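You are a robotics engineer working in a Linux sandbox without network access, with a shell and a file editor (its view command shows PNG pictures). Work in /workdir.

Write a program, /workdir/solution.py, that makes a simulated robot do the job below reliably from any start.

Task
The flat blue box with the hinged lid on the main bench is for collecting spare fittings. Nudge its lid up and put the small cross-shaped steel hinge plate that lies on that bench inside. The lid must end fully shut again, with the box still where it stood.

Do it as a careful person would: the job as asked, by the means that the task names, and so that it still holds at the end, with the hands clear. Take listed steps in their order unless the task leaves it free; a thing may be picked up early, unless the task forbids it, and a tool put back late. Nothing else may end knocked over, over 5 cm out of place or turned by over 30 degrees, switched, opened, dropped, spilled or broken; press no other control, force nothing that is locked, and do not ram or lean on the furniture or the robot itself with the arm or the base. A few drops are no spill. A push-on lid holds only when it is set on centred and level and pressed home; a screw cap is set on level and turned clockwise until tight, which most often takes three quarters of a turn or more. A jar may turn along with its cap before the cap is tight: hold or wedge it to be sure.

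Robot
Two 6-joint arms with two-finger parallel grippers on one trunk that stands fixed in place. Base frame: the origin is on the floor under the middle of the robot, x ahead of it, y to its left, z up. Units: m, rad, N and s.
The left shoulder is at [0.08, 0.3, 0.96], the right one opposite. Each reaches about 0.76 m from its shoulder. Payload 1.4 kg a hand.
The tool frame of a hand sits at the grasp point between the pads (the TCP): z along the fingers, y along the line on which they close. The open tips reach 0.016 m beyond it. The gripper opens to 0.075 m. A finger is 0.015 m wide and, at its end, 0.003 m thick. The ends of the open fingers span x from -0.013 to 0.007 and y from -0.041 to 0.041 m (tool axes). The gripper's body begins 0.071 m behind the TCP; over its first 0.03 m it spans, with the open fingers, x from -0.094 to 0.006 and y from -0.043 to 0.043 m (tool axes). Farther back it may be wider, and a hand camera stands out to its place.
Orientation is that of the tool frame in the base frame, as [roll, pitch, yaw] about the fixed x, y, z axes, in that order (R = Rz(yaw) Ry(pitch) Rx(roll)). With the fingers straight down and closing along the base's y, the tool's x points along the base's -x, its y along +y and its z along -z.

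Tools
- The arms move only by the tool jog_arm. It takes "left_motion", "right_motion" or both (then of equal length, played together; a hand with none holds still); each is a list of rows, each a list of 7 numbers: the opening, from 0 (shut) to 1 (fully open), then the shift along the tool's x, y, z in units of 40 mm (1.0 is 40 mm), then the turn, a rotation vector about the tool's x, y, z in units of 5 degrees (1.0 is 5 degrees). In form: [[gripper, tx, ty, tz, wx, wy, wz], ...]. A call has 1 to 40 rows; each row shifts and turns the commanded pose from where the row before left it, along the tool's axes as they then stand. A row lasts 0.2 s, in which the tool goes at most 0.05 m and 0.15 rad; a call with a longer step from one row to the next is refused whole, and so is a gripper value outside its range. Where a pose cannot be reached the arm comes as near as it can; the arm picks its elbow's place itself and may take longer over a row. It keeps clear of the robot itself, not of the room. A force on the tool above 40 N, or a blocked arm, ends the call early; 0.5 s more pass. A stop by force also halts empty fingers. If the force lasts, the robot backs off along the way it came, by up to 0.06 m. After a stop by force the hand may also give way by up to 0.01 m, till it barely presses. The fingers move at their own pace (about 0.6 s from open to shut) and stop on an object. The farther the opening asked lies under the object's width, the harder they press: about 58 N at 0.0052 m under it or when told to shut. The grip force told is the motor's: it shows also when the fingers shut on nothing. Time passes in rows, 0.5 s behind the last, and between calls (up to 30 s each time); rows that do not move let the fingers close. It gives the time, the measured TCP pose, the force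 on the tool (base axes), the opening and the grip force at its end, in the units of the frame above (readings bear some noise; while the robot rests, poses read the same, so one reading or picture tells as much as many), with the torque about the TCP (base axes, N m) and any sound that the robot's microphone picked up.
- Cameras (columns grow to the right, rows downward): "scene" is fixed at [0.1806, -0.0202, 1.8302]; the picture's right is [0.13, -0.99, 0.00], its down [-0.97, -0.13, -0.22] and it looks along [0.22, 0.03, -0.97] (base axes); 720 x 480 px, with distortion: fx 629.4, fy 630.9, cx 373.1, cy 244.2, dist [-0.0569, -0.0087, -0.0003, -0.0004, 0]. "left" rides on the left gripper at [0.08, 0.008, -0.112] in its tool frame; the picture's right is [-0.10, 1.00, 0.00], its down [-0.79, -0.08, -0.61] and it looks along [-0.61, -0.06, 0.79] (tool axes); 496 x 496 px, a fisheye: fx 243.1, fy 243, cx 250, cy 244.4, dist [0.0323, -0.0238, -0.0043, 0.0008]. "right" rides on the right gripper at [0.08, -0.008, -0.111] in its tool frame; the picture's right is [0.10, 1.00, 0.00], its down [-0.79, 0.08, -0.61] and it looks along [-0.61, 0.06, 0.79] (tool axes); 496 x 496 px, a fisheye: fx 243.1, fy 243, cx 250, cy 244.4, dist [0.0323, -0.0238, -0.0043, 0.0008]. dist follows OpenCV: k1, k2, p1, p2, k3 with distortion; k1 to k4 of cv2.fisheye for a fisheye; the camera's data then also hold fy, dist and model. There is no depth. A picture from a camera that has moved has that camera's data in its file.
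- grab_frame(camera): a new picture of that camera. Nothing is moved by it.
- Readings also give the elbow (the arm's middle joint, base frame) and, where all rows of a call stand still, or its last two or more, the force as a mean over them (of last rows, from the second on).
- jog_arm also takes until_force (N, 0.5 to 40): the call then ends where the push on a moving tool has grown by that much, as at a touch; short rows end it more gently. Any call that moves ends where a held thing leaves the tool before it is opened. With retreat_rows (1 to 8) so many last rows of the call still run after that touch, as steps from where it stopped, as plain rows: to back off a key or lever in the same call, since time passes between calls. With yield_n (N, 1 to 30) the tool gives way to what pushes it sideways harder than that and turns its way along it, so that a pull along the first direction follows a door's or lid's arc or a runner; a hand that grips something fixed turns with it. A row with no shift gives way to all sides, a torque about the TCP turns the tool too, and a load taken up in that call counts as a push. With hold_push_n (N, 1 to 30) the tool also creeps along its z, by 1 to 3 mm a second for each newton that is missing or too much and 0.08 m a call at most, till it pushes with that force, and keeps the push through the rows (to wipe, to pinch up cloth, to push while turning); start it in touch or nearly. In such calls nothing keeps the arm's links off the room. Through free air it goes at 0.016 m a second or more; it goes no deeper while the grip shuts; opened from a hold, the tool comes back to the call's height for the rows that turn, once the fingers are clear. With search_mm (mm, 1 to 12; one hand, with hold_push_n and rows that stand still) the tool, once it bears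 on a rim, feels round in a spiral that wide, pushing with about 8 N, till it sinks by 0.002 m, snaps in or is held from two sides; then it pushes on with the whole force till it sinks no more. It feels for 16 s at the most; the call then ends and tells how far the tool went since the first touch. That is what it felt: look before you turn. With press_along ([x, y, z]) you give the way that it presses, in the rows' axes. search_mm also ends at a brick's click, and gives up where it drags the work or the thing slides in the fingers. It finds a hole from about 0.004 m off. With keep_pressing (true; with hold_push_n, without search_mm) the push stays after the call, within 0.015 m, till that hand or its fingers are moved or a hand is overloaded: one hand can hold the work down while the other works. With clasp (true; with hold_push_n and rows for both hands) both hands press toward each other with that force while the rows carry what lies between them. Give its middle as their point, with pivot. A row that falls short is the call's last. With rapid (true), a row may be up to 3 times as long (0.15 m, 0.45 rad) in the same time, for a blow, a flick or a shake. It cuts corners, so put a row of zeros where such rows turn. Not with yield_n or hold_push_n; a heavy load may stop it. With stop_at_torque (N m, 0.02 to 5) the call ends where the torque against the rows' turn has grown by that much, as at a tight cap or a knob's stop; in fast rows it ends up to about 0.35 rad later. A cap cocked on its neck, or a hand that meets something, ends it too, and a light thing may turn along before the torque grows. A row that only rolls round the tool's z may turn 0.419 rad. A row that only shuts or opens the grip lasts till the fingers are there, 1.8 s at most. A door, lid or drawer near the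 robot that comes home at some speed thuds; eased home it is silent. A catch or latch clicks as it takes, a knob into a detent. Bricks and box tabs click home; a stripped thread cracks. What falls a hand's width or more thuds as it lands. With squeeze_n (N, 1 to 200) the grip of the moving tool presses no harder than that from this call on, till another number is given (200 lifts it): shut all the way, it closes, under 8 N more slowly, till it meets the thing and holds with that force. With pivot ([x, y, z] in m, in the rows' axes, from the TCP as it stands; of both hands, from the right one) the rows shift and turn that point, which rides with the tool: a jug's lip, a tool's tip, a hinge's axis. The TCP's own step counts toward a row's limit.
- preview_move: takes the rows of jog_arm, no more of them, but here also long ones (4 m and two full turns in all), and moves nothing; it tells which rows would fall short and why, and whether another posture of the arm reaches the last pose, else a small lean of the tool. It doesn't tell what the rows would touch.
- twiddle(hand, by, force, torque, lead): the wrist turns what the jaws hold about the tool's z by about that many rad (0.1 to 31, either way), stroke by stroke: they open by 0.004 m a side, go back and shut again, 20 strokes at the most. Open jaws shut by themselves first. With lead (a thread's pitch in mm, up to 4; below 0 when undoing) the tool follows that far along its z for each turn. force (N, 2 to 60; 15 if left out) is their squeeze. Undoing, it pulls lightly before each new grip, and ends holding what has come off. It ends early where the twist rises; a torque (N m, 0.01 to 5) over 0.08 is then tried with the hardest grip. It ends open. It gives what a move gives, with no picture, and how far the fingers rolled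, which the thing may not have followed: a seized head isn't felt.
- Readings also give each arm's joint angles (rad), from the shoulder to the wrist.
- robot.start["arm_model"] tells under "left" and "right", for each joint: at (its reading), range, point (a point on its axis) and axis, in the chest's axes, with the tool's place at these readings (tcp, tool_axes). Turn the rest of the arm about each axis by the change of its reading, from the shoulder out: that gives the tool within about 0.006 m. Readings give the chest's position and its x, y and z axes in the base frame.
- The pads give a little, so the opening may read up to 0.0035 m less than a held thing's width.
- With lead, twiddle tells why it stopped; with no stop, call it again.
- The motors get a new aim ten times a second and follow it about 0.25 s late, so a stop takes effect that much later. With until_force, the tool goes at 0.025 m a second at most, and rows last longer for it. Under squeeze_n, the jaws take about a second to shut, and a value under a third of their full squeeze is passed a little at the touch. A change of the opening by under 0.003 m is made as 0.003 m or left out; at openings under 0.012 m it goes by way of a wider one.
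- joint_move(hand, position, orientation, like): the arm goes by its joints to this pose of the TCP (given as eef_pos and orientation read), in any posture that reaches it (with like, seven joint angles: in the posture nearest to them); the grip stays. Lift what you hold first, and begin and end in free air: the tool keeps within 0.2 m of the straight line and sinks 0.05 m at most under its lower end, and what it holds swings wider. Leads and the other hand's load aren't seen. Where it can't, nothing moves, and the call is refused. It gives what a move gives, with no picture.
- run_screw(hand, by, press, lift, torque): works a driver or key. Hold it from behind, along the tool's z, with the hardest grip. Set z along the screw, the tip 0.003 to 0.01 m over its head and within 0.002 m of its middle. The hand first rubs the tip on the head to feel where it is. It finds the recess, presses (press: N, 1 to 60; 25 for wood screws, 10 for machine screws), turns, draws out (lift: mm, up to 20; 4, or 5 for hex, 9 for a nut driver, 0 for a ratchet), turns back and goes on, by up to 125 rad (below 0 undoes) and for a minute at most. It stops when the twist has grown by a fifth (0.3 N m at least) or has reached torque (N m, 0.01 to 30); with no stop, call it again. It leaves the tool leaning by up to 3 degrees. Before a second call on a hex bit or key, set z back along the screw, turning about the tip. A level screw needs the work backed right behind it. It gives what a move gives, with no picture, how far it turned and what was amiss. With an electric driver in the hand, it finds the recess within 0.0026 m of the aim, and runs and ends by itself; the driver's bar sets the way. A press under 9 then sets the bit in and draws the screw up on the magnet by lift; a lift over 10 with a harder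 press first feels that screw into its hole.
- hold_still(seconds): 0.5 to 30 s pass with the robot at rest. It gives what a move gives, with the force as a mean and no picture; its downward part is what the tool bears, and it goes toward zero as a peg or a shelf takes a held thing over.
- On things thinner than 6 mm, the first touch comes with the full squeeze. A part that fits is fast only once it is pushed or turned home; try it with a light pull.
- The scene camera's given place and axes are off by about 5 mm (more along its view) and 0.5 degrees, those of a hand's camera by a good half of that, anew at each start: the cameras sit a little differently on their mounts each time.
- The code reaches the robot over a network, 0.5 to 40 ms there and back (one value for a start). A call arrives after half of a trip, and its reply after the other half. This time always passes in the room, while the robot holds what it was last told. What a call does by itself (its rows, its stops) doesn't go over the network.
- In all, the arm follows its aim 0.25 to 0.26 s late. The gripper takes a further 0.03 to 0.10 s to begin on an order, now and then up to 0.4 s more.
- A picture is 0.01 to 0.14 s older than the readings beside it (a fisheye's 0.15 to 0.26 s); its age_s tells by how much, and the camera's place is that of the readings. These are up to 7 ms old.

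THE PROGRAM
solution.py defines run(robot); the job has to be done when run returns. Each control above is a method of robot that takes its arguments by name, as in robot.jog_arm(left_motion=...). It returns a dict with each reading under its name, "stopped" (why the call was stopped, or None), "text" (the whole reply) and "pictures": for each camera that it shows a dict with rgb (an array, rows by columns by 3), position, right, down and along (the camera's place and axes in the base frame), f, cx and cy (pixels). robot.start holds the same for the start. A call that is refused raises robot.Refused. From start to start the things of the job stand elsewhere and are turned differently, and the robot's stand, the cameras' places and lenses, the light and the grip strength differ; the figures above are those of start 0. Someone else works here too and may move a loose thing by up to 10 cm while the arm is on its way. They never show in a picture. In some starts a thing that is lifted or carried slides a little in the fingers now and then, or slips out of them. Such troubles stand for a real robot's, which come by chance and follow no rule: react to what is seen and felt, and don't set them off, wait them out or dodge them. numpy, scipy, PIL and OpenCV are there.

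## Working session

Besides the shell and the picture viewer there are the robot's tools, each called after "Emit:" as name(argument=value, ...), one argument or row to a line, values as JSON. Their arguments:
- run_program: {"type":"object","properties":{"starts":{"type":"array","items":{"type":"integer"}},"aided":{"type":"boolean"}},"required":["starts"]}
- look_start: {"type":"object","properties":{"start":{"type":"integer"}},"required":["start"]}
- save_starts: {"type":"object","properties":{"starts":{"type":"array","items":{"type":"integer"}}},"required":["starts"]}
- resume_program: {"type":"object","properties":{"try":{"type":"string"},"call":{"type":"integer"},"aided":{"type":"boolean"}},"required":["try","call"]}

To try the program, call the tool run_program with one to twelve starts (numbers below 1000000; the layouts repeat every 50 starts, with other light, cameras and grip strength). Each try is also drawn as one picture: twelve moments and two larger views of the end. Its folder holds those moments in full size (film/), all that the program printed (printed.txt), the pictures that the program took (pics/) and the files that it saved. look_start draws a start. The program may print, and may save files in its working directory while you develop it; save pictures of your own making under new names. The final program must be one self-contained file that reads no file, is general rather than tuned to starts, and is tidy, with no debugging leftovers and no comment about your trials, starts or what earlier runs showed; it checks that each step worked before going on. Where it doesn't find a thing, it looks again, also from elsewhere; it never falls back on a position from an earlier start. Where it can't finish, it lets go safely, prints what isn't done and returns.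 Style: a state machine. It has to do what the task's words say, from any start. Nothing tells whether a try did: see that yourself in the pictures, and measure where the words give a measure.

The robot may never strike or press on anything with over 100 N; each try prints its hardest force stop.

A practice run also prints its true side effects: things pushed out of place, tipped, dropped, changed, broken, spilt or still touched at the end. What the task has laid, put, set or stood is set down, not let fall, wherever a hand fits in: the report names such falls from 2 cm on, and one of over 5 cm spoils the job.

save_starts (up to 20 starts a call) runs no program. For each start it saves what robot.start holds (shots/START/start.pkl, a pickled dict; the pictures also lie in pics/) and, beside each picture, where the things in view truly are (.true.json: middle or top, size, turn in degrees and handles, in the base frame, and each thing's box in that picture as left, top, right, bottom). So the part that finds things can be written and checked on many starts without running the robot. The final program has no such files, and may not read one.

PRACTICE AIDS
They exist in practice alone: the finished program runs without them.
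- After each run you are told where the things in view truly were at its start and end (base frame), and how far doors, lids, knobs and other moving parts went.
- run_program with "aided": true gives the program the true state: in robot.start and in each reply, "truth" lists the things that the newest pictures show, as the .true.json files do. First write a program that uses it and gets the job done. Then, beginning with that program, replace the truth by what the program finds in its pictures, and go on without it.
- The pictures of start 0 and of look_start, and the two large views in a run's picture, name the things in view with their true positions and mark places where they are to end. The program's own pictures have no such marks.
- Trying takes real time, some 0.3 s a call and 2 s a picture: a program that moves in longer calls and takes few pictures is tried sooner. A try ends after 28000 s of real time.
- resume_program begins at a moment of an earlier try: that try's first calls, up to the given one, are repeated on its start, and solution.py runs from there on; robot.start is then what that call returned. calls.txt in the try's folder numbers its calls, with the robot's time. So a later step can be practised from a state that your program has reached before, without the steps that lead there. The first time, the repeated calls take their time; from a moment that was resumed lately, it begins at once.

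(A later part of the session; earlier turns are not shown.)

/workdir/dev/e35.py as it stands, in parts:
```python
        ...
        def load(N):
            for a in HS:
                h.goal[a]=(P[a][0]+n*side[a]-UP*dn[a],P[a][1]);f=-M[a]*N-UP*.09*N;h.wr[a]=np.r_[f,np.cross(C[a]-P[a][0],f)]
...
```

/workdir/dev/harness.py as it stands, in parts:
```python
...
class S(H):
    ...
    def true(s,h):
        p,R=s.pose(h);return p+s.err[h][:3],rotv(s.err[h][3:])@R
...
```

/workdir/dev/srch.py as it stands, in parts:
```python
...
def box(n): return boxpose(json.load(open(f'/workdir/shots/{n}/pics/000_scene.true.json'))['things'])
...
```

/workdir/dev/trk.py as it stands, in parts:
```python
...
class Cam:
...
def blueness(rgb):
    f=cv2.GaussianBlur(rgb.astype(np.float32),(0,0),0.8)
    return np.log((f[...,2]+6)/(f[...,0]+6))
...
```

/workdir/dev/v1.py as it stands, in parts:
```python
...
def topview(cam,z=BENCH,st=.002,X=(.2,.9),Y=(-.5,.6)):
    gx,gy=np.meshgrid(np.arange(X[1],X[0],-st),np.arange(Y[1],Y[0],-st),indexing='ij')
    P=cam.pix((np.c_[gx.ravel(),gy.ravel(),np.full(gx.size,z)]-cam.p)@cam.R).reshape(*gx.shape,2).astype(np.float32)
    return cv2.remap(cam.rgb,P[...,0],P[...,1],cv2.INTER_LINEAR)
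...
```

```bash
cd /workdir; cat dev/harness.py; cat dev/e35.py; cat dev/dry.py
```

```text
import pickle, time
np.set_printoptions(precision=4,suppress=True,linewidth=200)
class H:
    def __init__(s,robot):
        s.r=robot;s.last=robot.start;s.log=[('start',{},robot.start)]
        s.cmd={h:s.pose(h) for h in('left','right')};s.g={h:min(1,robot.start[h+'_gripper_width']/0.075) for h in('left','right')}
    def pose(s,h): return np.array(s.last[h+'_eef_pos']),Rot.from_euler('xyz',s.last[h+'_orientation']).as_matrix()
    def call(s,name,**k):
        o=getattr(s.r,name)(**k);s.log.append((name,k,o))
        if 'left_eef_pos' in o: s.last=o
        if o.get('stopped'): s.cmd={h:s.pose(h) for h in('left','right')}
        return o
    def save(s): pickle.dump(s.log,open('log.pkl','wb'))
    def rows(s,h,way,g=None,step=0.03,turn=0.12):
        p,R=s.cmd[h];out=[]
        if g is not None: s.g[h]=g
        for p1,R1 in way:
            p1=np.array(p1,float)
            rv=Rot.from_matrix(R.T@R1).as_rotvec()
            n=int(max(1,np.ceil(np.linalg.norm(p1-p)/step),np.ceil(np.linalg.norm(rv)/turn)))
            dp=(p1-p)/n
            for i in range(n):
                out.append([s.g[h],*(R.T@dp/0.04),*(rv/n/np.radians(5))]);R=R@Rot.from_rotvec(rv/n).as_matrix()
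            p=p1
        s.cmd[h]=(p,R)
        return [[float(x) for x in r] for r in out]
    def go(s,h,way,g=None,step=0.03,turn=0.12,tail=0,**k):
        rows=s.rows(h,way,g,step,turn)+[[s.g[h],0,0,0,0,0,0]]*tail
        for i in range(0,len(rows),40):
            o=s.call('jog_arm',**{h+'_motion':rows[i:i+40]},**k)
            if o['stopped']: break
        s.rep(h,o);return o
    def jm(s,h,p,R):
        o=s.call('joint_move',hand=h,position=[float(x) for x in p],orientation=[float(x) for x in Rot.from_matrix(R).as_euler('xyz')])
        s.cmd[h]=(np.array(p,float),R);s.rep(h,o);return o
    def rep(s,h,o):
        p,R=s.pose(h);pc,Rc=s.cmd[h]
        print(len(s.log)-1,h,'t',o['time_s'],'p',p,'err mm',((p-pc)*1e3).round(1),'deg',np.degrees(Rot.from_matrix(R@Rc.T).as_rotvec()).round(1),'F',o[h+'_ft_force'],'w',o[h+'_gripper_width'],'stop',o['stopped'],list(o.get('pictures',{})),s.lid(o))
    def lid(s,o):
        t=o.get('truth')
        if not t: return ''
        if isinstance(t,dict): t=t.get('things',t)
        try: return [(x.get('now'),) if x['name']=='lunch box lid' else (x['centre'],x['yaw'],x['tilt']) for x in t if x['name'].startswith('lunch') and 'centre' in x]
        except Exception as e: return str(t)[:300]
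    def thing(s,name,o=None):
        t=(o or s.r.start)['truth']
        return [x for x in t if x['name']==name and 'centre' in x][0]
def frame(z,x):
    z=np.array(z,float);z/=np.linalg.norm(z);x=np.array(x,float);x=x-z*(x@z);x/=np.linalg.norm(x)
    return np.c_[x,np.cross(z,x),z]
UP=np.array([0,0,1.]);TIP=np.array([0,0,.016])
class S(H):
    def __init__(s,robot):
        H.__init__(s,robot);s.err={h:np.zeros(6) for h in('left','right')};s.c,s.Rb=boxpose(robot.start['truth']);s.k=0;s.quiet=True
        s.mount={h:mount_shift(robot.start['pictures'][h],robot.start,h) if robot.start['time_s']==0 else None for h in('left','right')}
    def rep(s,h,o):
        if not s.quiet: H.rep(s,h,o)
        elif o['stopped']: print('stop',len(s.log)-1,o['stopped'][:90])
    def W(s,u,v,w): return s.c+s.Rb@[u,v,w]
    def look(s,h,ang=0.,free=False):
        o=s.call('grab_frame',camera=h);v=handview(o['pictures'][h],s.last,h,s.c,s.Rb,ang,s.mount[h])
        sg=SG_HAND.copy();sg[6]=.3 if free else 1e-4
        x=v.fit(np.r_[s.err[h],ang],sg);s.err[h]=x[:6];s.k+=1;cv2.imwrite(f'fit{s.k:02d}_{h}.png',draw(v,x))
        s.quiet or print('look',h,(x[:3]*1e3).round(1),np.degrees(x[3:]).round(1),round(v.good,2),'tip',s.tipbox(h))
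    def true(s,h):
        p,R=s.pose(h);return p+s.err[h][:3],rotv(s.err[h][3:])@R
    def tipbox(s,h):
        p,R=s.true(h);return (s.Rb.T@(p+R@TIP-s.c)*1e3).round(1)
    def read_for(s,h,tip,R): return tip-R@TIP-s.err[h][:3],rotv(-s.err[h][3:])@R
    def servo(s,h,tip,R,tol=.0015,n=6,**k):
        p,Rr=s.read_for(h,tip,R);s.go(h,[(p,Rr)],**k)
        for i in range(n):
            pm,Rm=s.pose(h);pc,Rc=s.cmd[h]
            if np.linalg.norm(p-pm)<tol: break
            s.go(h,[(pc+(p-pm),Rr@Rm.T@Rc)])
    def shift(s,h,d,**k):
        p,R=s.cmd[h];return s.go(h,[(p+d,R)],**k)
    def state(s,tag=''):
        o=s.last;t=[x for x in o['truth'] if x['name'].startswith('lunch') and 'centre' in x]
        a=[x['now'] for x in t if 'now' in x];b=[((s.Rb.T@(x['centre']-s.c)*1e3).round(0).tolist(),x['yaw'],x['tilt']) for x in t if 'yaw' in x]
        snd=[l for l in o['text'].split('\n') if 'sound' in l or 'heard' in l or 'click' in l]
        print(tag,len(s.log)-1,'lid',a,b,*[f"{h[0]} {s.tipbox(h)} lag{(s.Rb.T@(s.cmd[h][0]-s.pose(h)[0])*1e3).round(0)} w{o[h+'_gripper_width']} g{o[h+'_grasp_force']} F{(s.Rb.T@o[h+'_ft_force']).round(0)}" for h in('left','right')],snd or '')
def aim(nrm,psi,tau,cam):
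    """fingers toward a wall with outward normal nrm, swung by psi, tilted down by tau, closing upright, camera on side cam"""
    z=rotv([0,0,np.radians(psi)])@(-nrm)*np.cos(np.radians(tau))-UP*np.sin(np.radians(tau))
    return frame(z,cam*np.cross(UP,z))
KJ=np.array([78,74,76,13,12,11.])
def jacobian(h,q):
    p,R,_=fk(h,q);o=[]
    for e in np.eye(6):
        p1,R1,_=fk(h,q+1e-6*e);o.append(np.r_[p1-p,Rot.from_matrix(R1@R.T).as_rotvec()]/1e-6)
    return np.array(o).T
def wallframe(nrm,psi,tau,cam,lead=0.):
    """closing line lies in the wall (leaning out at the top by lead)"""
    z=rotv([0,0,np.radians(psi)])@(-nrm)*np.cos(np.radians(tau))-UP*np.sin(np.radians(tau))
    m=nrm*np.cos(np.radians(lead))-UP*np.sin(np.radians(lead));y=unit(np.cross(m,z));x=np.cross(y,z)
    if x@np.cross(UP,z)*cam<0: x=-x
    return frame(z,x)
def hull(width):
    h=width/2;P=[corners([-.094,.006],[-.045,.045],[-.085,-.055]),corners([.06,.1],[-.022,.022],[-.135,-.095])]
    t=np.linspace(0,2*np.pi,12,endpoint=False);P.append(np.c_[-.044+.03*np.cos(t),.03*np.sin(t),np.full(12,-.2)])
    for s in(1,-1): P+=[corners([-.006,.006],[s*h,s*(h+.003)],[.016]),corners([-.065,.006],[s*h,s*(h+.027)],[-.05])]
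    return np.vstack(P)
class F(S):
    def __init__(s,robot):
        S.__init__(s,robot);s.goal={};s.bias={h:np.zeros(6) for h in('left','right')};s.wr={h:np.zeros(6) for h in('left','right')}
    def q(s,h): return np.delete(s.last[h+'_joint angles'],2)
    def qdes(s,h):
        tip,R=s.goal[h];q,m=ik(h,*s.read_for(h,tip,R));assert q is not None,(h,m)
        return q
    def qcmd(s,h):
        q=s.qdes(h);R=s.goal[h][1];w=s.wr[h].copy();w[3:]+=np.cross(R@TIP,w[:3])
        return q+s.bias[h]+jacobian(h,q).T@w/KJ*np.array([1.15,1.15,1.15,1.06,1.06,1.06])
    def send(s,hands=('left','right'),n=1,g={},tail=0,step=.03,**k):
        C={h:fk(h,s.qcmd(h))[:2] for h in hands}
        for h in hands:
            n=max(n,int(np.ceil(np.linalg.norm(C[h][0]-s.cmd[h][0])/step)),int(np.ceil(Rot.from_matrix(C[h][1]@s.cmd[h][1].T).magnitude()/.12)))
        M={}
        for h in hands:
            (p0,R0),(p1,R1)=s.cmd[h],C[h];rv=Rot.from_matrix(R0.T@R1).as_rotvec();g0=s.g[h];g1=g.get(h,g0);rows=[]
            for i in range(1,n+1): rows+=s.rows(h,[(p0+(p1-p0)*i/n,R0@rotv(rv*i/n))],g0+(g1-g0)*i/n,1,1)
            M[h+'_motion']=rows+[[float(g1),0,0,0,0,0,0]]*tail
        o=s.call('jog_arm',**M,**k)
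        if o['stopped'] or 'short' in o['text']: print('!!',o['stopped'],[l[:200] for l in o['text'].split('\n') if 'short' in l])
        return o
    def settle(s,hands,tol=.0012,n=5,**k):
        s.send(hands,**k)
        for i in range(n):
            todo=[]
            for h in hands:
                e=s.qdes(h)-s.q(h);d=jacobian(h,s.q(h))@e
                if np.linalg.norm(d[:3])>tol or np.linalg.norm(d[3:])>.012: s.bias[h]=np.clip(s.bias[h]+e,-.06,.06);todo.append(h)
            if not todo: break
            s.send(todo)
    def force(s,h):
        q=s.q(h);qc=ik(h,*s.cmd[h])[0];w=np.linalg.solve(jacobian(h,q).T,KJ*(qc-q));return w
    def st(s,tag='',hands=('left','right')):
        o=s.last;t=[x for x in o['truth'] if x['name'].startswith('lunch') and 'centre' in x]
        a=[x['now'] for x in t if 'now' in x];b=[((s.Rb.T@(x['centre']-s.c)*1e3).round(0).tolist(),x['yaw'],x['tilt']) for x in t if 'yaw' in x]
        snd=[l for l in o['text'].split('\n') if 'sound' in l or 'heard' in l or 'click' in l]
        print(tag,len(s.log)-1,'lid',a,*b,*[f"| {h[0]} {s.tipbox(h)} rot{np.degrees(s.Rb.T@Rot.from_matrix(s.true(h)[1]@s.goal[h][1].T).as_rotvec()).round(1)} w{o[h+'_gripper_width']*1e3:.0f} g{o[h+'_grasp_force']} F{(s.Rb.T@o[h+'_ft_force']).round(0)}" for h in hands],snd or '')
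def twotip(lo,up,n,gam):
    """pose with the wall-side corners of the two tips at lo and up, flat face to the wall, leaning out by gam"""
    y=unit(up-lo);m=unit(n-y*(n@y));d=np.cross(m,y);d=d*-np.sign(d[2])
    z=d*np.cos(np.radians(gam))-m*np.sin(np.radians(gam));R=frame(z,-m)
    return (lo+up)/2-R[:,0]*.005,R,np.linalg.norm(up-lo)-.003
def steep(n,t,gam,beta):
    g,b=np.radians([gam,beta]);z=-n*np.sin(g)+np.cos(g)*(t*np.sin(b)-UP*np.cos(b));return frame(z,-n)
def travel(s,h,tip,R,g=None):
    q0=ik(h,*s.cmd[h])[0];q1,m=ik(h,*s.read_for(h,tip,R));assert m>0,m
    n=int(np.ceil(abs(q1-q0).max()/.1))+1;way=[fk(h,q0+(q1-q0)*i/n)[:2] for i in range(1,n+1)]
    s.quiet or print('travel',h,'low',round(min((hull(.075)@R.T+p)[:,2].min() for p,R in way)-BENCH,3))
    s.go(h,way,g=g,step=.045,turn=.14);s.goal[h]=(tip,R)
F.travel=travel
SLOPE=np.array([-.0225,0,-.001])
def sloped(pt,m,t,beta):
    """sloped face on pt, pressing along m; fingers swung by beta toward t"""
    d=np.cross(m,t);d=d*-np.sign(d[2]);d=d*np.cos(np.radians(beta))+t*np.sin(np.radians(beta))
    R=frame(m+d,d-m);return pt+R@(TIP-SLOPE),R
def lidnow(s):
    t=s.last['truth'];L=[x for x in t if x['name']=='lunch box lid'][0];B=[x for x in t if x['name']=='lunch box' and 'centre' in x][0]
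    return L['now'],B['tilt']
def st2(s,tag,h):
    o=s.last;t=o['truth'];L=[x for x in t if x['name']=='lunch box lid'][0];B=[x for x in t if x['name']=='lunch box' and 'centre' in x][0]
    f=lambda v:' '.join('%.0f'%x for x in v)
    snd=[l for l in o['text'].split('\n') if 'sound' in l or 'heard' in l or 'click' in l]
    print(tag,len(s.log)-1,'lid',L['now'],'tilt',B['tilt'],'tab',f(s.Rb.T@(L['handles'][0]-s.c)*1e3),'tip',f(s.tipbox(h)),'w%.0f'%(o[h+'_gripper_width']*1e3),'F',f(s.Rb.T@o[h+'_ft_force']),'T',f(s.Rb.T@o[h+'_wrist_torque']*10),snd or '')
F.lidnow=lidnow;F.st2=st2
def peek(s,h,tag=''):
    o=s.call('grab_frame',camera=h);ang=np.radians(s.lidnow()[0]);c,Rb=boxpose(s.last['truth']);v=handview(o['pictures'][h],s.last,h,c,Rb,ang,s.mount[h])
    sg=SG_HAND.copy();sg[:3]=.02;x=v.fit(np.r_[s.err[h],ang],sg);s.k+=1;cv2.imwrite(f'fit{s.k:02d}_{h}.png',draw(v,x))
    p,R=s.pose(h);p=p+x[:3];R=rotv(x[3:6])@R;w=s.last[h+'_gripper_width']/2+.0015
    T=[Rb.T@(p+R@[.005,k*w,.016]-c)*1e3 for k in(1,-1)];z=Rb.T@R[:,2]
    print('  peek',tag,*[t.round(1) for t in T],'lean %.0f'%np.degrees(np.arcsin(-z[1])),'err',(Rb.T@x[:3]*1e3).round(0),np.degrees(Rb.T@x[3:6]).round(1),round(v.good,2))
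F.peek=peek
def run(robot):
    h=F(robot);n=h.Rb[:,1];u=h.Rb[:,0];L,Rt='left','right';HS=(L,Rt)
    for a in HS:
        if h.mount[a] is None: h.mount[a]=np.zeros(3)
    try:
        for a in HS: h.shift(a,UP*.11)
        M={L:u*np.sign(u[1]),Rt:-u*np.sign(u[1])};t=n*np.sign(n[0]);P={};C={};off={}
        for a in HS:
            R=steep(M[a],t,GAM,BETA);y=R[:,1]*np.sign(R[2,1])*SIDE;R=rotv(np.cross(y,M[a])*np.radians(STAND))@R;y=R[:,1]*np.sign(R[2,1])*SIDE
            C[a]=h.W(0,V,.050)+M[a]*.1045;A=C[a]-R[:,0]*.005+y*(GAP/2+.0015);P[a]=(A,R);off[a]=R.T@(C[a]-A)
            h.travel(a,A+M[a]*.02+UP*.05,R,GAP/.075);h.look(a);h.goal[a]=(A+M[a]*.02,R);h.settle([a],tol=.003);h.look(a)
        h.goal={a:(P[a][0]+M[a]*.003,P[a][1]) for a in HS};h.settle(HS);side={a:0. for a in HS};dn={a:0. for a in HS}
        def corner(a): p,R=h.true(a);return h.Rb.T@(p+R@(TIP+off[a])-h.c)
        def load(N):
            for a in HS:
                h.goal[a]=(P[a][0]+n*side[a]-UP*dn[a],P[a][1]);f=-M[a]*N-UP*.09*N;h.wr[a]=np.r_[f,np.cross(C[a]-P[a][0],f)]
        def steer():
            for a in HS: side[a]+=.8*(V-corner(a)[1])
        def show(tag):
            c,Rb=boxpose(h.last['truth']);print(tag,len(h.log)-1,'lid',*h.lidnow(),(h.Rb.T@(c-h.c)*1e3).round()[:2],'%.0f'%np.degrees(np.arctan2(*(h.Rb.T@Rb[:,0])[1::-1])),*['| %.0f %.0f %.0f F %.0f %.0f %.0f lag %.0f'%(*corner(a)*1e3,*(h.Rb.T@h.last[a+'_ft_force']),np.linalg.norm(h.cmd[a][0]-h.pose(a)[0])*1e3) for a in HS])
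        for N in(4,8,12):
            load(N);o=h.send(n=2);steer()
        tr={a:[] for a in HS};last=12
        for k in range(7):
            for a in HS:
                tr[a].append('%.0f/%.0f'%(corner(a)[2]*1e3,h.last[a+'_ft_force'][2]))
            todo=[a for a in HS if h.last[a+'_ft_force'][2]<6.5 and corner(a)[2]>.03]
            if not todo or h.lidnow()[0]>1: break
            for a in todo: dn[a]+=.007
            load(N);o=h.send(n=4);steer()
        print(*[' '.join(tr[a])+' |' for a in HS]);show('down')
        if PEEK: h.peek(L);h.peek(Rt)
        for N in(14,16,18,20,22,24,26,28):
            if h.lidnow()[0]>1 or o['stopped']: break
            load(N);o=h.send(n=2);steer();last=N
        if last>12: show('N%d'%last)
        for k in(.7,.4,.1,0):
            for a in HS: dn[a]=.006+(dn[a]-.006)*.6
            load(last*k);h.send(n=2)
        h.goal={a:(P[a][0]+M[a]*.03,P[a][1]) for a in HS};h.send(n=3)
    finally: h.save()
GAM,BETA,GAP,SIDE,STAND,V,PEEK=45,25,.04,1,5,.032,False
"""kinematic dry run: python dev/dry.py START  (solution.py must be built)"""
import sys,pickle,json,runpy,numpy as np,os
from scipy.spatial.transform import Rotation as Rot
sys.path.insert(0,'/workdir/dev');from kin import *
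n=int(sys.argv[1])%50
class Fake:
    class Refused(Exception): pass
    def __init__(s):
        s.start=pickle.load(open(f'/workdir/shots/{n}/start.pkl','rb'));s.start['truth']=json.load(open(f'/workdir/shots/{n}/pics/000_scene.true.json'))['things'];s.start.setdefault('text','');s.start.setdefault('stopped',None)
        s.o=dict(s.start);s.P={h:(np.array(s.o[h+'_eef_pos']),Rot.from_euler('xyz',s.o[h+'_orientation']).as_matrix()) for h in('left','right')};s.k=0;s.worst=9
    def jog_arm(s,**k):
        s.k+=1;o=dict(s.o)
        for h in('left','right'):
            rows=k.get(h+'_motion')
            if not rows: continue
            assert len(rows)<=40
            p,R=s.P[h]
            for r in rows:
                assert np.linalg.norm(r[1:4])*.04<=.0501 and np.linalg.norm(r[4:])*np.radians(5)<=.1501 and 0<=r[0]<=1,r
                p=p+R@np.array(r[1:4])*.04;R=R@Rot.from_rotvec(np.array(r[4:])*np.radians(5)).as_matrix();q,m=ik(h,p,R)
                if m<0.02: print('DRY call',s.k,h,'margin',round(m,3))
            s.P[h]=(p,R);o[h+'_gripper_width']=r[0]*.075
            if q is not None and not CONTACT[0]: o[h+'_eef_pos']=list(p);o[h+'_orientation']=list(Rot.from_matrix(R).as_euler('xyz'));o[h+'_joint angles']=list(np.insert(q,2,0))
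        o['time_s']+=1;o['stopped']=None;o['text']='';s.o=o;return o
    def grab_frame(s,camera): return {'pictures':s.start['pictures'],'text':'','stopped':None,'truth':s.start['truth']}
    def hold_still(s,seconds): return s.o
CONTACT=[False]
g=runpy.run_path('/workdir/solution.py');os.makedirs('/tmp/dry',exist_ok=True);os.chdir('/tmp/dry')
g['S'].look=lambda *a,**k:None;g['F'].peek=lambda *a,**k:None
g['run'](Fake())
```

View /workdir/start0/pics/000_scene.png

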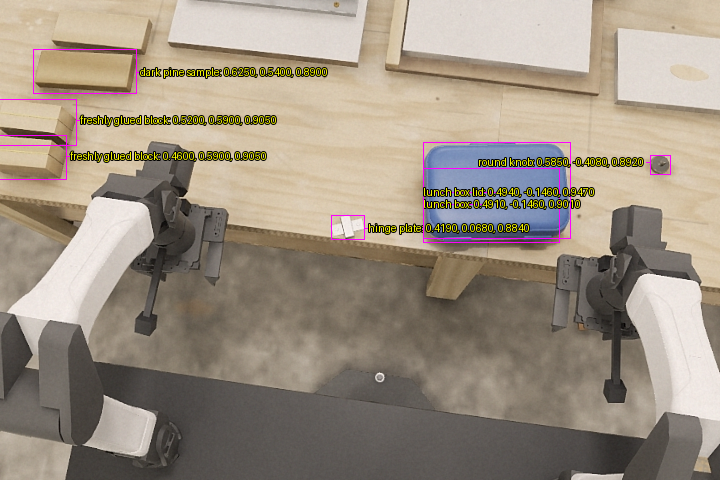

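```bash
cd /workdir; cat dev/v1.py; cat dev/srch.py; python -c "
import json,pickle
print(json.dumps(json.load(open('shots/22/pics/000_scene.true.json')))[:3000])
d=pickle.load(open('shots/22/start.pkl','rb'));print(d.keys());print({k:v for k,v in d['pictures']['scene'].items() if k!='rgb'})
"; ls runs | tail -12
```

```text
from srch import *
def topview(cam,z=BENCH,st=.002,X=(.2,.9),Y=(-.5,.6)):
    gx,gy=np.meshgrid(np.arange(X[1],X[0],-st),np.arange(Y[1],Y[0],-st),indexing='ij')
    P=cam.pix((np.c_[gx.ravel(),gy.ravel(),np.full(gx.size,z)]-cam.p)@cam.R).reshape(*gx.shape,2).astype(np.float32)
    return cv2.remap(cam.rgb,P[...,0],P[...,1],cv2.INTER_LINEAR)
if __name__=='__main__':
    out=[]
    for s in range(50):
        T=json.load(open(f'../shots/{s}/pics/000_scene.true.json'))['things'];g=lambda n:next((np.array(x['centre'][:2]) for x in T if x['name']==n and 'centre' in x),None)
        ref=g('filled trim board');ref=ref-[.33,-.35] if ref is not None else (g('dark pine sample')-[.205,.64] if g('dark pine sample') is not None else None)
        print(s,ref,None if ref is None else (g('lunch box')-ref,g('hinge plate')-ref,None if g('round knob') is None else g('round knob')-ref))
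    for s in(0,1,2,3,4,5,9,14,23,27,30,34):
        d=pickle.load(open(f'../shots/{s}/start.pkl','rb'));im=topview(Cam(d['pictures']['scene']),st=.0022)[...,::-1].copy();cv2.putText(im,str(s),(5,20),0,.7,(0,0,255),2);out.append(im)
    cv2.imwrite('m0.png',np.vstack([np.hstack(out[i:i+3]) for i in range(0,12,3)]))
import sys,json,pickle
exec(open('/workdir/dev/kin.py').read().split("if __name__")[0]);exec(open('/workdir/dev/trk.py').read());exec(open('/workdir/dev/harness.py').read())
def box(n): return boxpose(json.load(open(f'/workdir/shots/{n}/pics/000_scene.true.json'))['things'])
if __name__=='__main__':
  c,Rb=box(0)
  for h,sg in(('left',-1),('right',1)):
    nrm=Rb[:,0]*sg;print(h,nrm)
    for psi in(20,30,40,50):
      for tau in(12,16,20,25):
        for cam in(1,-1):
          R=wallframe(nrm,-sg*psi,tau,cam);tip=c+Rb@[sg*.101,.025,.038];p=tip-R@TIP
          q,m=ik(h,p,R);P=hull(.045)@R.T+p
          if m>0: print(psi,tau,cam,round(m,2),'zmin',((P[:,2]-BENCH)*1e3).min().round(),'wall',np.sort((P-tip)@nrm*1e3)[[0,8]].round(),'ytilt',np.degrees(np.arccos(abs(R[2,1]))).round(),q.round(2))
{"time_s": 0.0, "things": [{"name": "hinge plate", "centre": [0.598, 0.165, 0.884], "size": [0.05, 0.036, 0.009], "yaw": 180.0, "tilt": 0, "foot_top_z": [0.88, 0.889], "box": [345, 146, 370, 173]}, {"name": "round knob", "centre": [0.635, -0.258, 0.892], "size": [0.03, 0.03, 0.025], "yaw": 90.0, "tilt": 0, "foot_top_z": [0.88, 0.905], "box": [565, 278, 585, 297]}, {"name": "lunch box", "centre": [0.536, -0.06, 0.901], "size": [0.21, 0.138, 0.043], "yaw": -97.0, "tilt": 0, "foot_top_z": [0.88, 0.923], "box": [374, 245, 461, 328]}, {"name": "lunch box lid", "centre": [0.533, -0.06, 0.947], "handles": [[0.465, -0.051, 0.93]], "moves": "turns", "axis": [0.12, 0.99, 0.0], "pivot": [0.606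, -0.069, 0.924], "now": -0.0, "shut_open": [0.0, 105.0], "box": [374, 187, 518, 328]}, {"name": "freshly glued block", "centre": [0.51, 0.69, 0.905], "size": [0.1, 0.046, 0.05], "yaw": -88.0, "tilt": 0, "foot_top_z": [0.88, 0.93], "box": [71, 0, 138, 61]}, {"name": "filled trim board", "centre": [0.8, -0.35, 0.889], "size": [0.24, 0.13, 0.018], "yaw": -88.0, "tilt": 0, "foot_top_z": [0.88, 0.898], "box": [591, 173, 753, 317]}, {"name": "freshly glued block", "centre": [0.57, 0.69, 0.905], "size": [0.1, 0.046, 0.05], "yaw": -90.0, "tilt": 0, "foot_top_z": [0.88, 0.93], "box": [95, -13, 160, 39]}, {"name": "dark pine sample", "centre": [0.675, 0.64, 0.89], "size": [0.16, 0.06, 0.02], "yaw": -87.0, "tilt": 0, "foot_top_z": [0.88, 0.9], "box": [152, -14, 230, 23]}, {"name": "mitred return piece", "centre": [0.77, -0.55, 0.889], "size": [0.05, 0.07, 0.018], "yaw": -90.0, "tilt": 0, "foot_top_z": [0.88, 0.898], "box": [741, 317, 752, 345]}, {"name": "middle runner screw", "centre": [0.84, 0.35, 0.91], "moves": "slides", "axis": [0.0, 0.0, -1.0], "now": 0.0, "shut_open": [0.0, 0.014], "box": [357, -2, 362, 6]}]}
dict_keys(['stopped', 'text', 'time_s', 'left_eef_pos', 'left_orientation', 'left_ft_force', 'left_wrist_torque', 'left_gripper_width', 'left_grasp_force', 'left_joint angles', 'left_elbow', 'right_eef_pos', 'right_orientation', 'right_ft_force', 'right_wrist_torque', 'right_gripper_width', 'right_grasp_force', 'right_joint angles', 'right_elbow', 'chest position', 'chest axes', 'pictures', 'arm_model'])
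{'position': array([ 0.2769, -0.1085,  1.8216]), 'right': array([ 0.6013, -0.799 ,  0.    ]), 'down': array([-0.7676, -0.5777, -0.2776]), 'along': array([ 0.2218,  0.1669, -0.9607]), 'f': 591.0, 'cx': 373.1, 'cy': 244.2, 'fy': 592.5, 'dist': array([-0.0569, -0.0087, -0.0003, -0.0004,  0.    ]), 'model': 'radial', 'age_s': 0.061}
052_start38
053_start38
054_start22
055_start22
056_start122
056_start172
056_start222
056_start272
056_start322
056_start372
056_start422
056_start72
```

```bash
cd /workdir/dev; cat > p1.py <<'E'
from v1 import *
out=[];D=[]
for s in range(50):
    T=json.load(open(f'../shots/{s}/pics/000_scene.true.json'))['things'];P=[x for x in T if x['name']=='hinge plate'][0];c=P['centre']
    d=pickle.load(open(f'../shots/{s}/start.pkl','rb'));im=topview(Cam(d['pictures']['scene']),z=.884,st=.0008,X=(c[0]-.05,c[0]+.0501),Y=(c[1]-.05,c[1]+.0501))[:125,:125]
    ch=blueness(im);ch=np.clip((ch-np.median(ch))*500+100,0,255).astype(np.uint8)
    a=im[...,::-1].copy();cv2.putText(a,str(s),(2,12),0,.4,(0,0,255),1);out.append(np.vstack([a,np.dstack([ch]*3)]))
    b,Rb=box(s);D.append((s,c[0],c[1],np.hypot(c[0]-.08,c[1]-.3),np.hypot(c[0]-.08,c[1]+.3),P['yaw'],b[0],b[1],np.hypot(b[0]-.08,b[1]+.3),np.hypot(b[0]-.08,b[1]-.3)))
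cv2.imwrite('m0.png',np.vstack([np.hstack(out[i:i+10]) for i in range(0,50,10)]))
D=np.array(D);print(D[np.argsort(D[:,3])].round(2))
E
python p1.py
```

```text
[[  32.      0.44    0.27    0.36    0.67  -17.      0.53    0.03    0.56    0.52]
 [  36.      0.43    0.22    0.36    0.63  160.      0.49   -0.09    0.46    0.57]
 [   4.      0.43    0.17    0.37    0.59  -63.      0.45   -0.05    0.45    0.51]
 [  12.      0.42    0.14    0.38    0.56   80.      0.44   -0.25    0.37    0.66]
 [  46.      0.44    0.16    0.38    0.58   19.      0.48   -0.05    0.47    0.53]
 [  24.      0.47    0.29    0.39    0.71 -120.      0.44   -0.12    0.4     0.56]
 [  20.      0.46    0.39    0.39    0.79  121.      0.43   -0.08    0.42    0.52]
 [   8.      0.44    0.12    0.4     0.55   18.      0.53   -0.06    0.51    0.57]
 [  43.      0.47    0.18    0.4     0.61 -124.      0.49   -0.2     0.43    0.65]
 [   0.      0.42    0.07    0.41    0.5   -69.      0.49   -0.15    0.44    0.61]
 [   1.      0.48    0.19    0.41    0.63 -152.      0.54   -0.15    0.48    0.64]
 [  16.      0.48    0.21    0.42    0.65   51.      0.56   -0.05    0.54    0.59]
 [  14.      0.44    0.1     0.42    0.54  147.      0.62   -0.05    0.59    0.64]
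 [  29.      0.49    0.21    0.42    0.65  -50.      0.5    -0.15    0.45    0.62]
 [  38.      0.5     0.27    0.43    0.71  -70.      0.48    0.03    0.52    0.48]
 [  31.      0.45    0.07    0.43    0.52   -7.      0.53   -0.08    0.5     0.59]
 [  11.      0.47    0.11    0.44    0.57    5.      0.53   -0.05    0.51    0.57]
 [  19.      0.51    0.21    0.44    0.66 -151.      0.48   -0.16    0.43    0.61]
 [  26.      0.5     0.15    0.45    0.62   91.      0.62   -0.07    0.59    0.66]
 [  42.      0.51    0.14    0.46    0.61 -122.      0.49   -0.14    0.44    0.6 ]
 [   6.      0.53    0.24    0.46    0.71 -143.      0.47   -0.04    0.47    0.51]
 [  21.      0.51    0.12    0.46    0.6     3.      0.52    0.01    0.53    0.53]
 [  40.      0.54    0.19    0.47    0.67   79.      0.49    0.01    0.51    0.5 ]
 [  41.      0.52    0.13    0.47    0.62   34.      0.52   -0.1     0.48    0.59]
 [  39.      0.55    0.28    0.47    0.74    3.      0.57   -0.14    0.52    0.66]
 [  47.      0.54    0.17    0.48    0.65  155.      0.52   -0.01    0.53    0.54]
 [   5.      0.55    0.23    0.48    0.71   22.      0.48   -0.06    0.47    0.54]
 [  13.      0.5     0.07    0.48    0.56  -40.      0.47   -0.14    0.42    0.58]
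 [  49.      0.48    0.03    0.48    0.52 -177.      0.58   -0.15    0.52    0.67]
 [  25.      0.5     0.06    0.49    0.55  -61.      0.52   -0.14    0.47    0.62]
 [  34.      0.51    0.07    0.49    0.57   42.      0.65    0.06    0.67    0.62]
 [  37.      0.53    0.11    0.49    0.61 -134.      0.57   -0.09    0.54    0.63]
 [  35.      0.57    0.19    0.5     0.69 -149.      0.56   -0.02    0.56    0.58]
 [  10.      0.59    0.25    0.51    0.75  -81.      0.57   -0.09    0.53    0.62]
 [  18.      0.57    0.13    0.52    0.65   35.      0.49   -0.08    0.46    0.56]
 [   7.      0.6     0.3     0.52    0.8  -111.      0.54   -0.08    0.51    0.59]
 [  23.      0.6     0.28    0.52    0.78   71.      0.39   -0.05    0.4     0.47]
 [  28.      0.53    0.03    0.53    0.56  -63.      0.44   -0.16    0.38    0.58]
 [  33.      0.6     0.39    0.53    0.87    1.      0.64   -0.      0.63    0.63]
 [   9.      0.59    0.16    0.53    0.69   85.      0.61   -0.03    0.59    0.63]
 [  22.      0.6     0.16    0.54    0.7   180.      0.54   -0.06    0.52    0.58]
 [  48.      0.55    0.02    0.54    0.57  -97.      0.46   -0.11    0.43    0.56]
 [  44.      0.63    0.29    0.55    0.81  -60.      0.53    0.01    0.55    0.54]
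 [  45.      0.47   -0.08    0.55    0.45  -53.      0.51   -0.21    0.44    0.66]
 [  27.      0.63    0.25    0.56    0.78  104.      0.5     0.04    0.54    0.49]
 [   3.      0.64    0.18    0.58    0.74  -26.      0.54   -0.03    0.53    0.56]
 [   2.      0.63    0.1     0.59    0.68   79.      0.58   -0.06    0.56    0.62]
 [  15.      0.59   -0.01    0.6     0.59  -99.      0.52   -0.24    0.45    0.69]
 [  17.      0.66    0.08    0.62    0.7   -28.      0.53   -0.05    0.52    0.57]
 [  30.      0.64    0.01    0.63    0.64 -146.      0.53   -0.26    0.45    0.72]]
```

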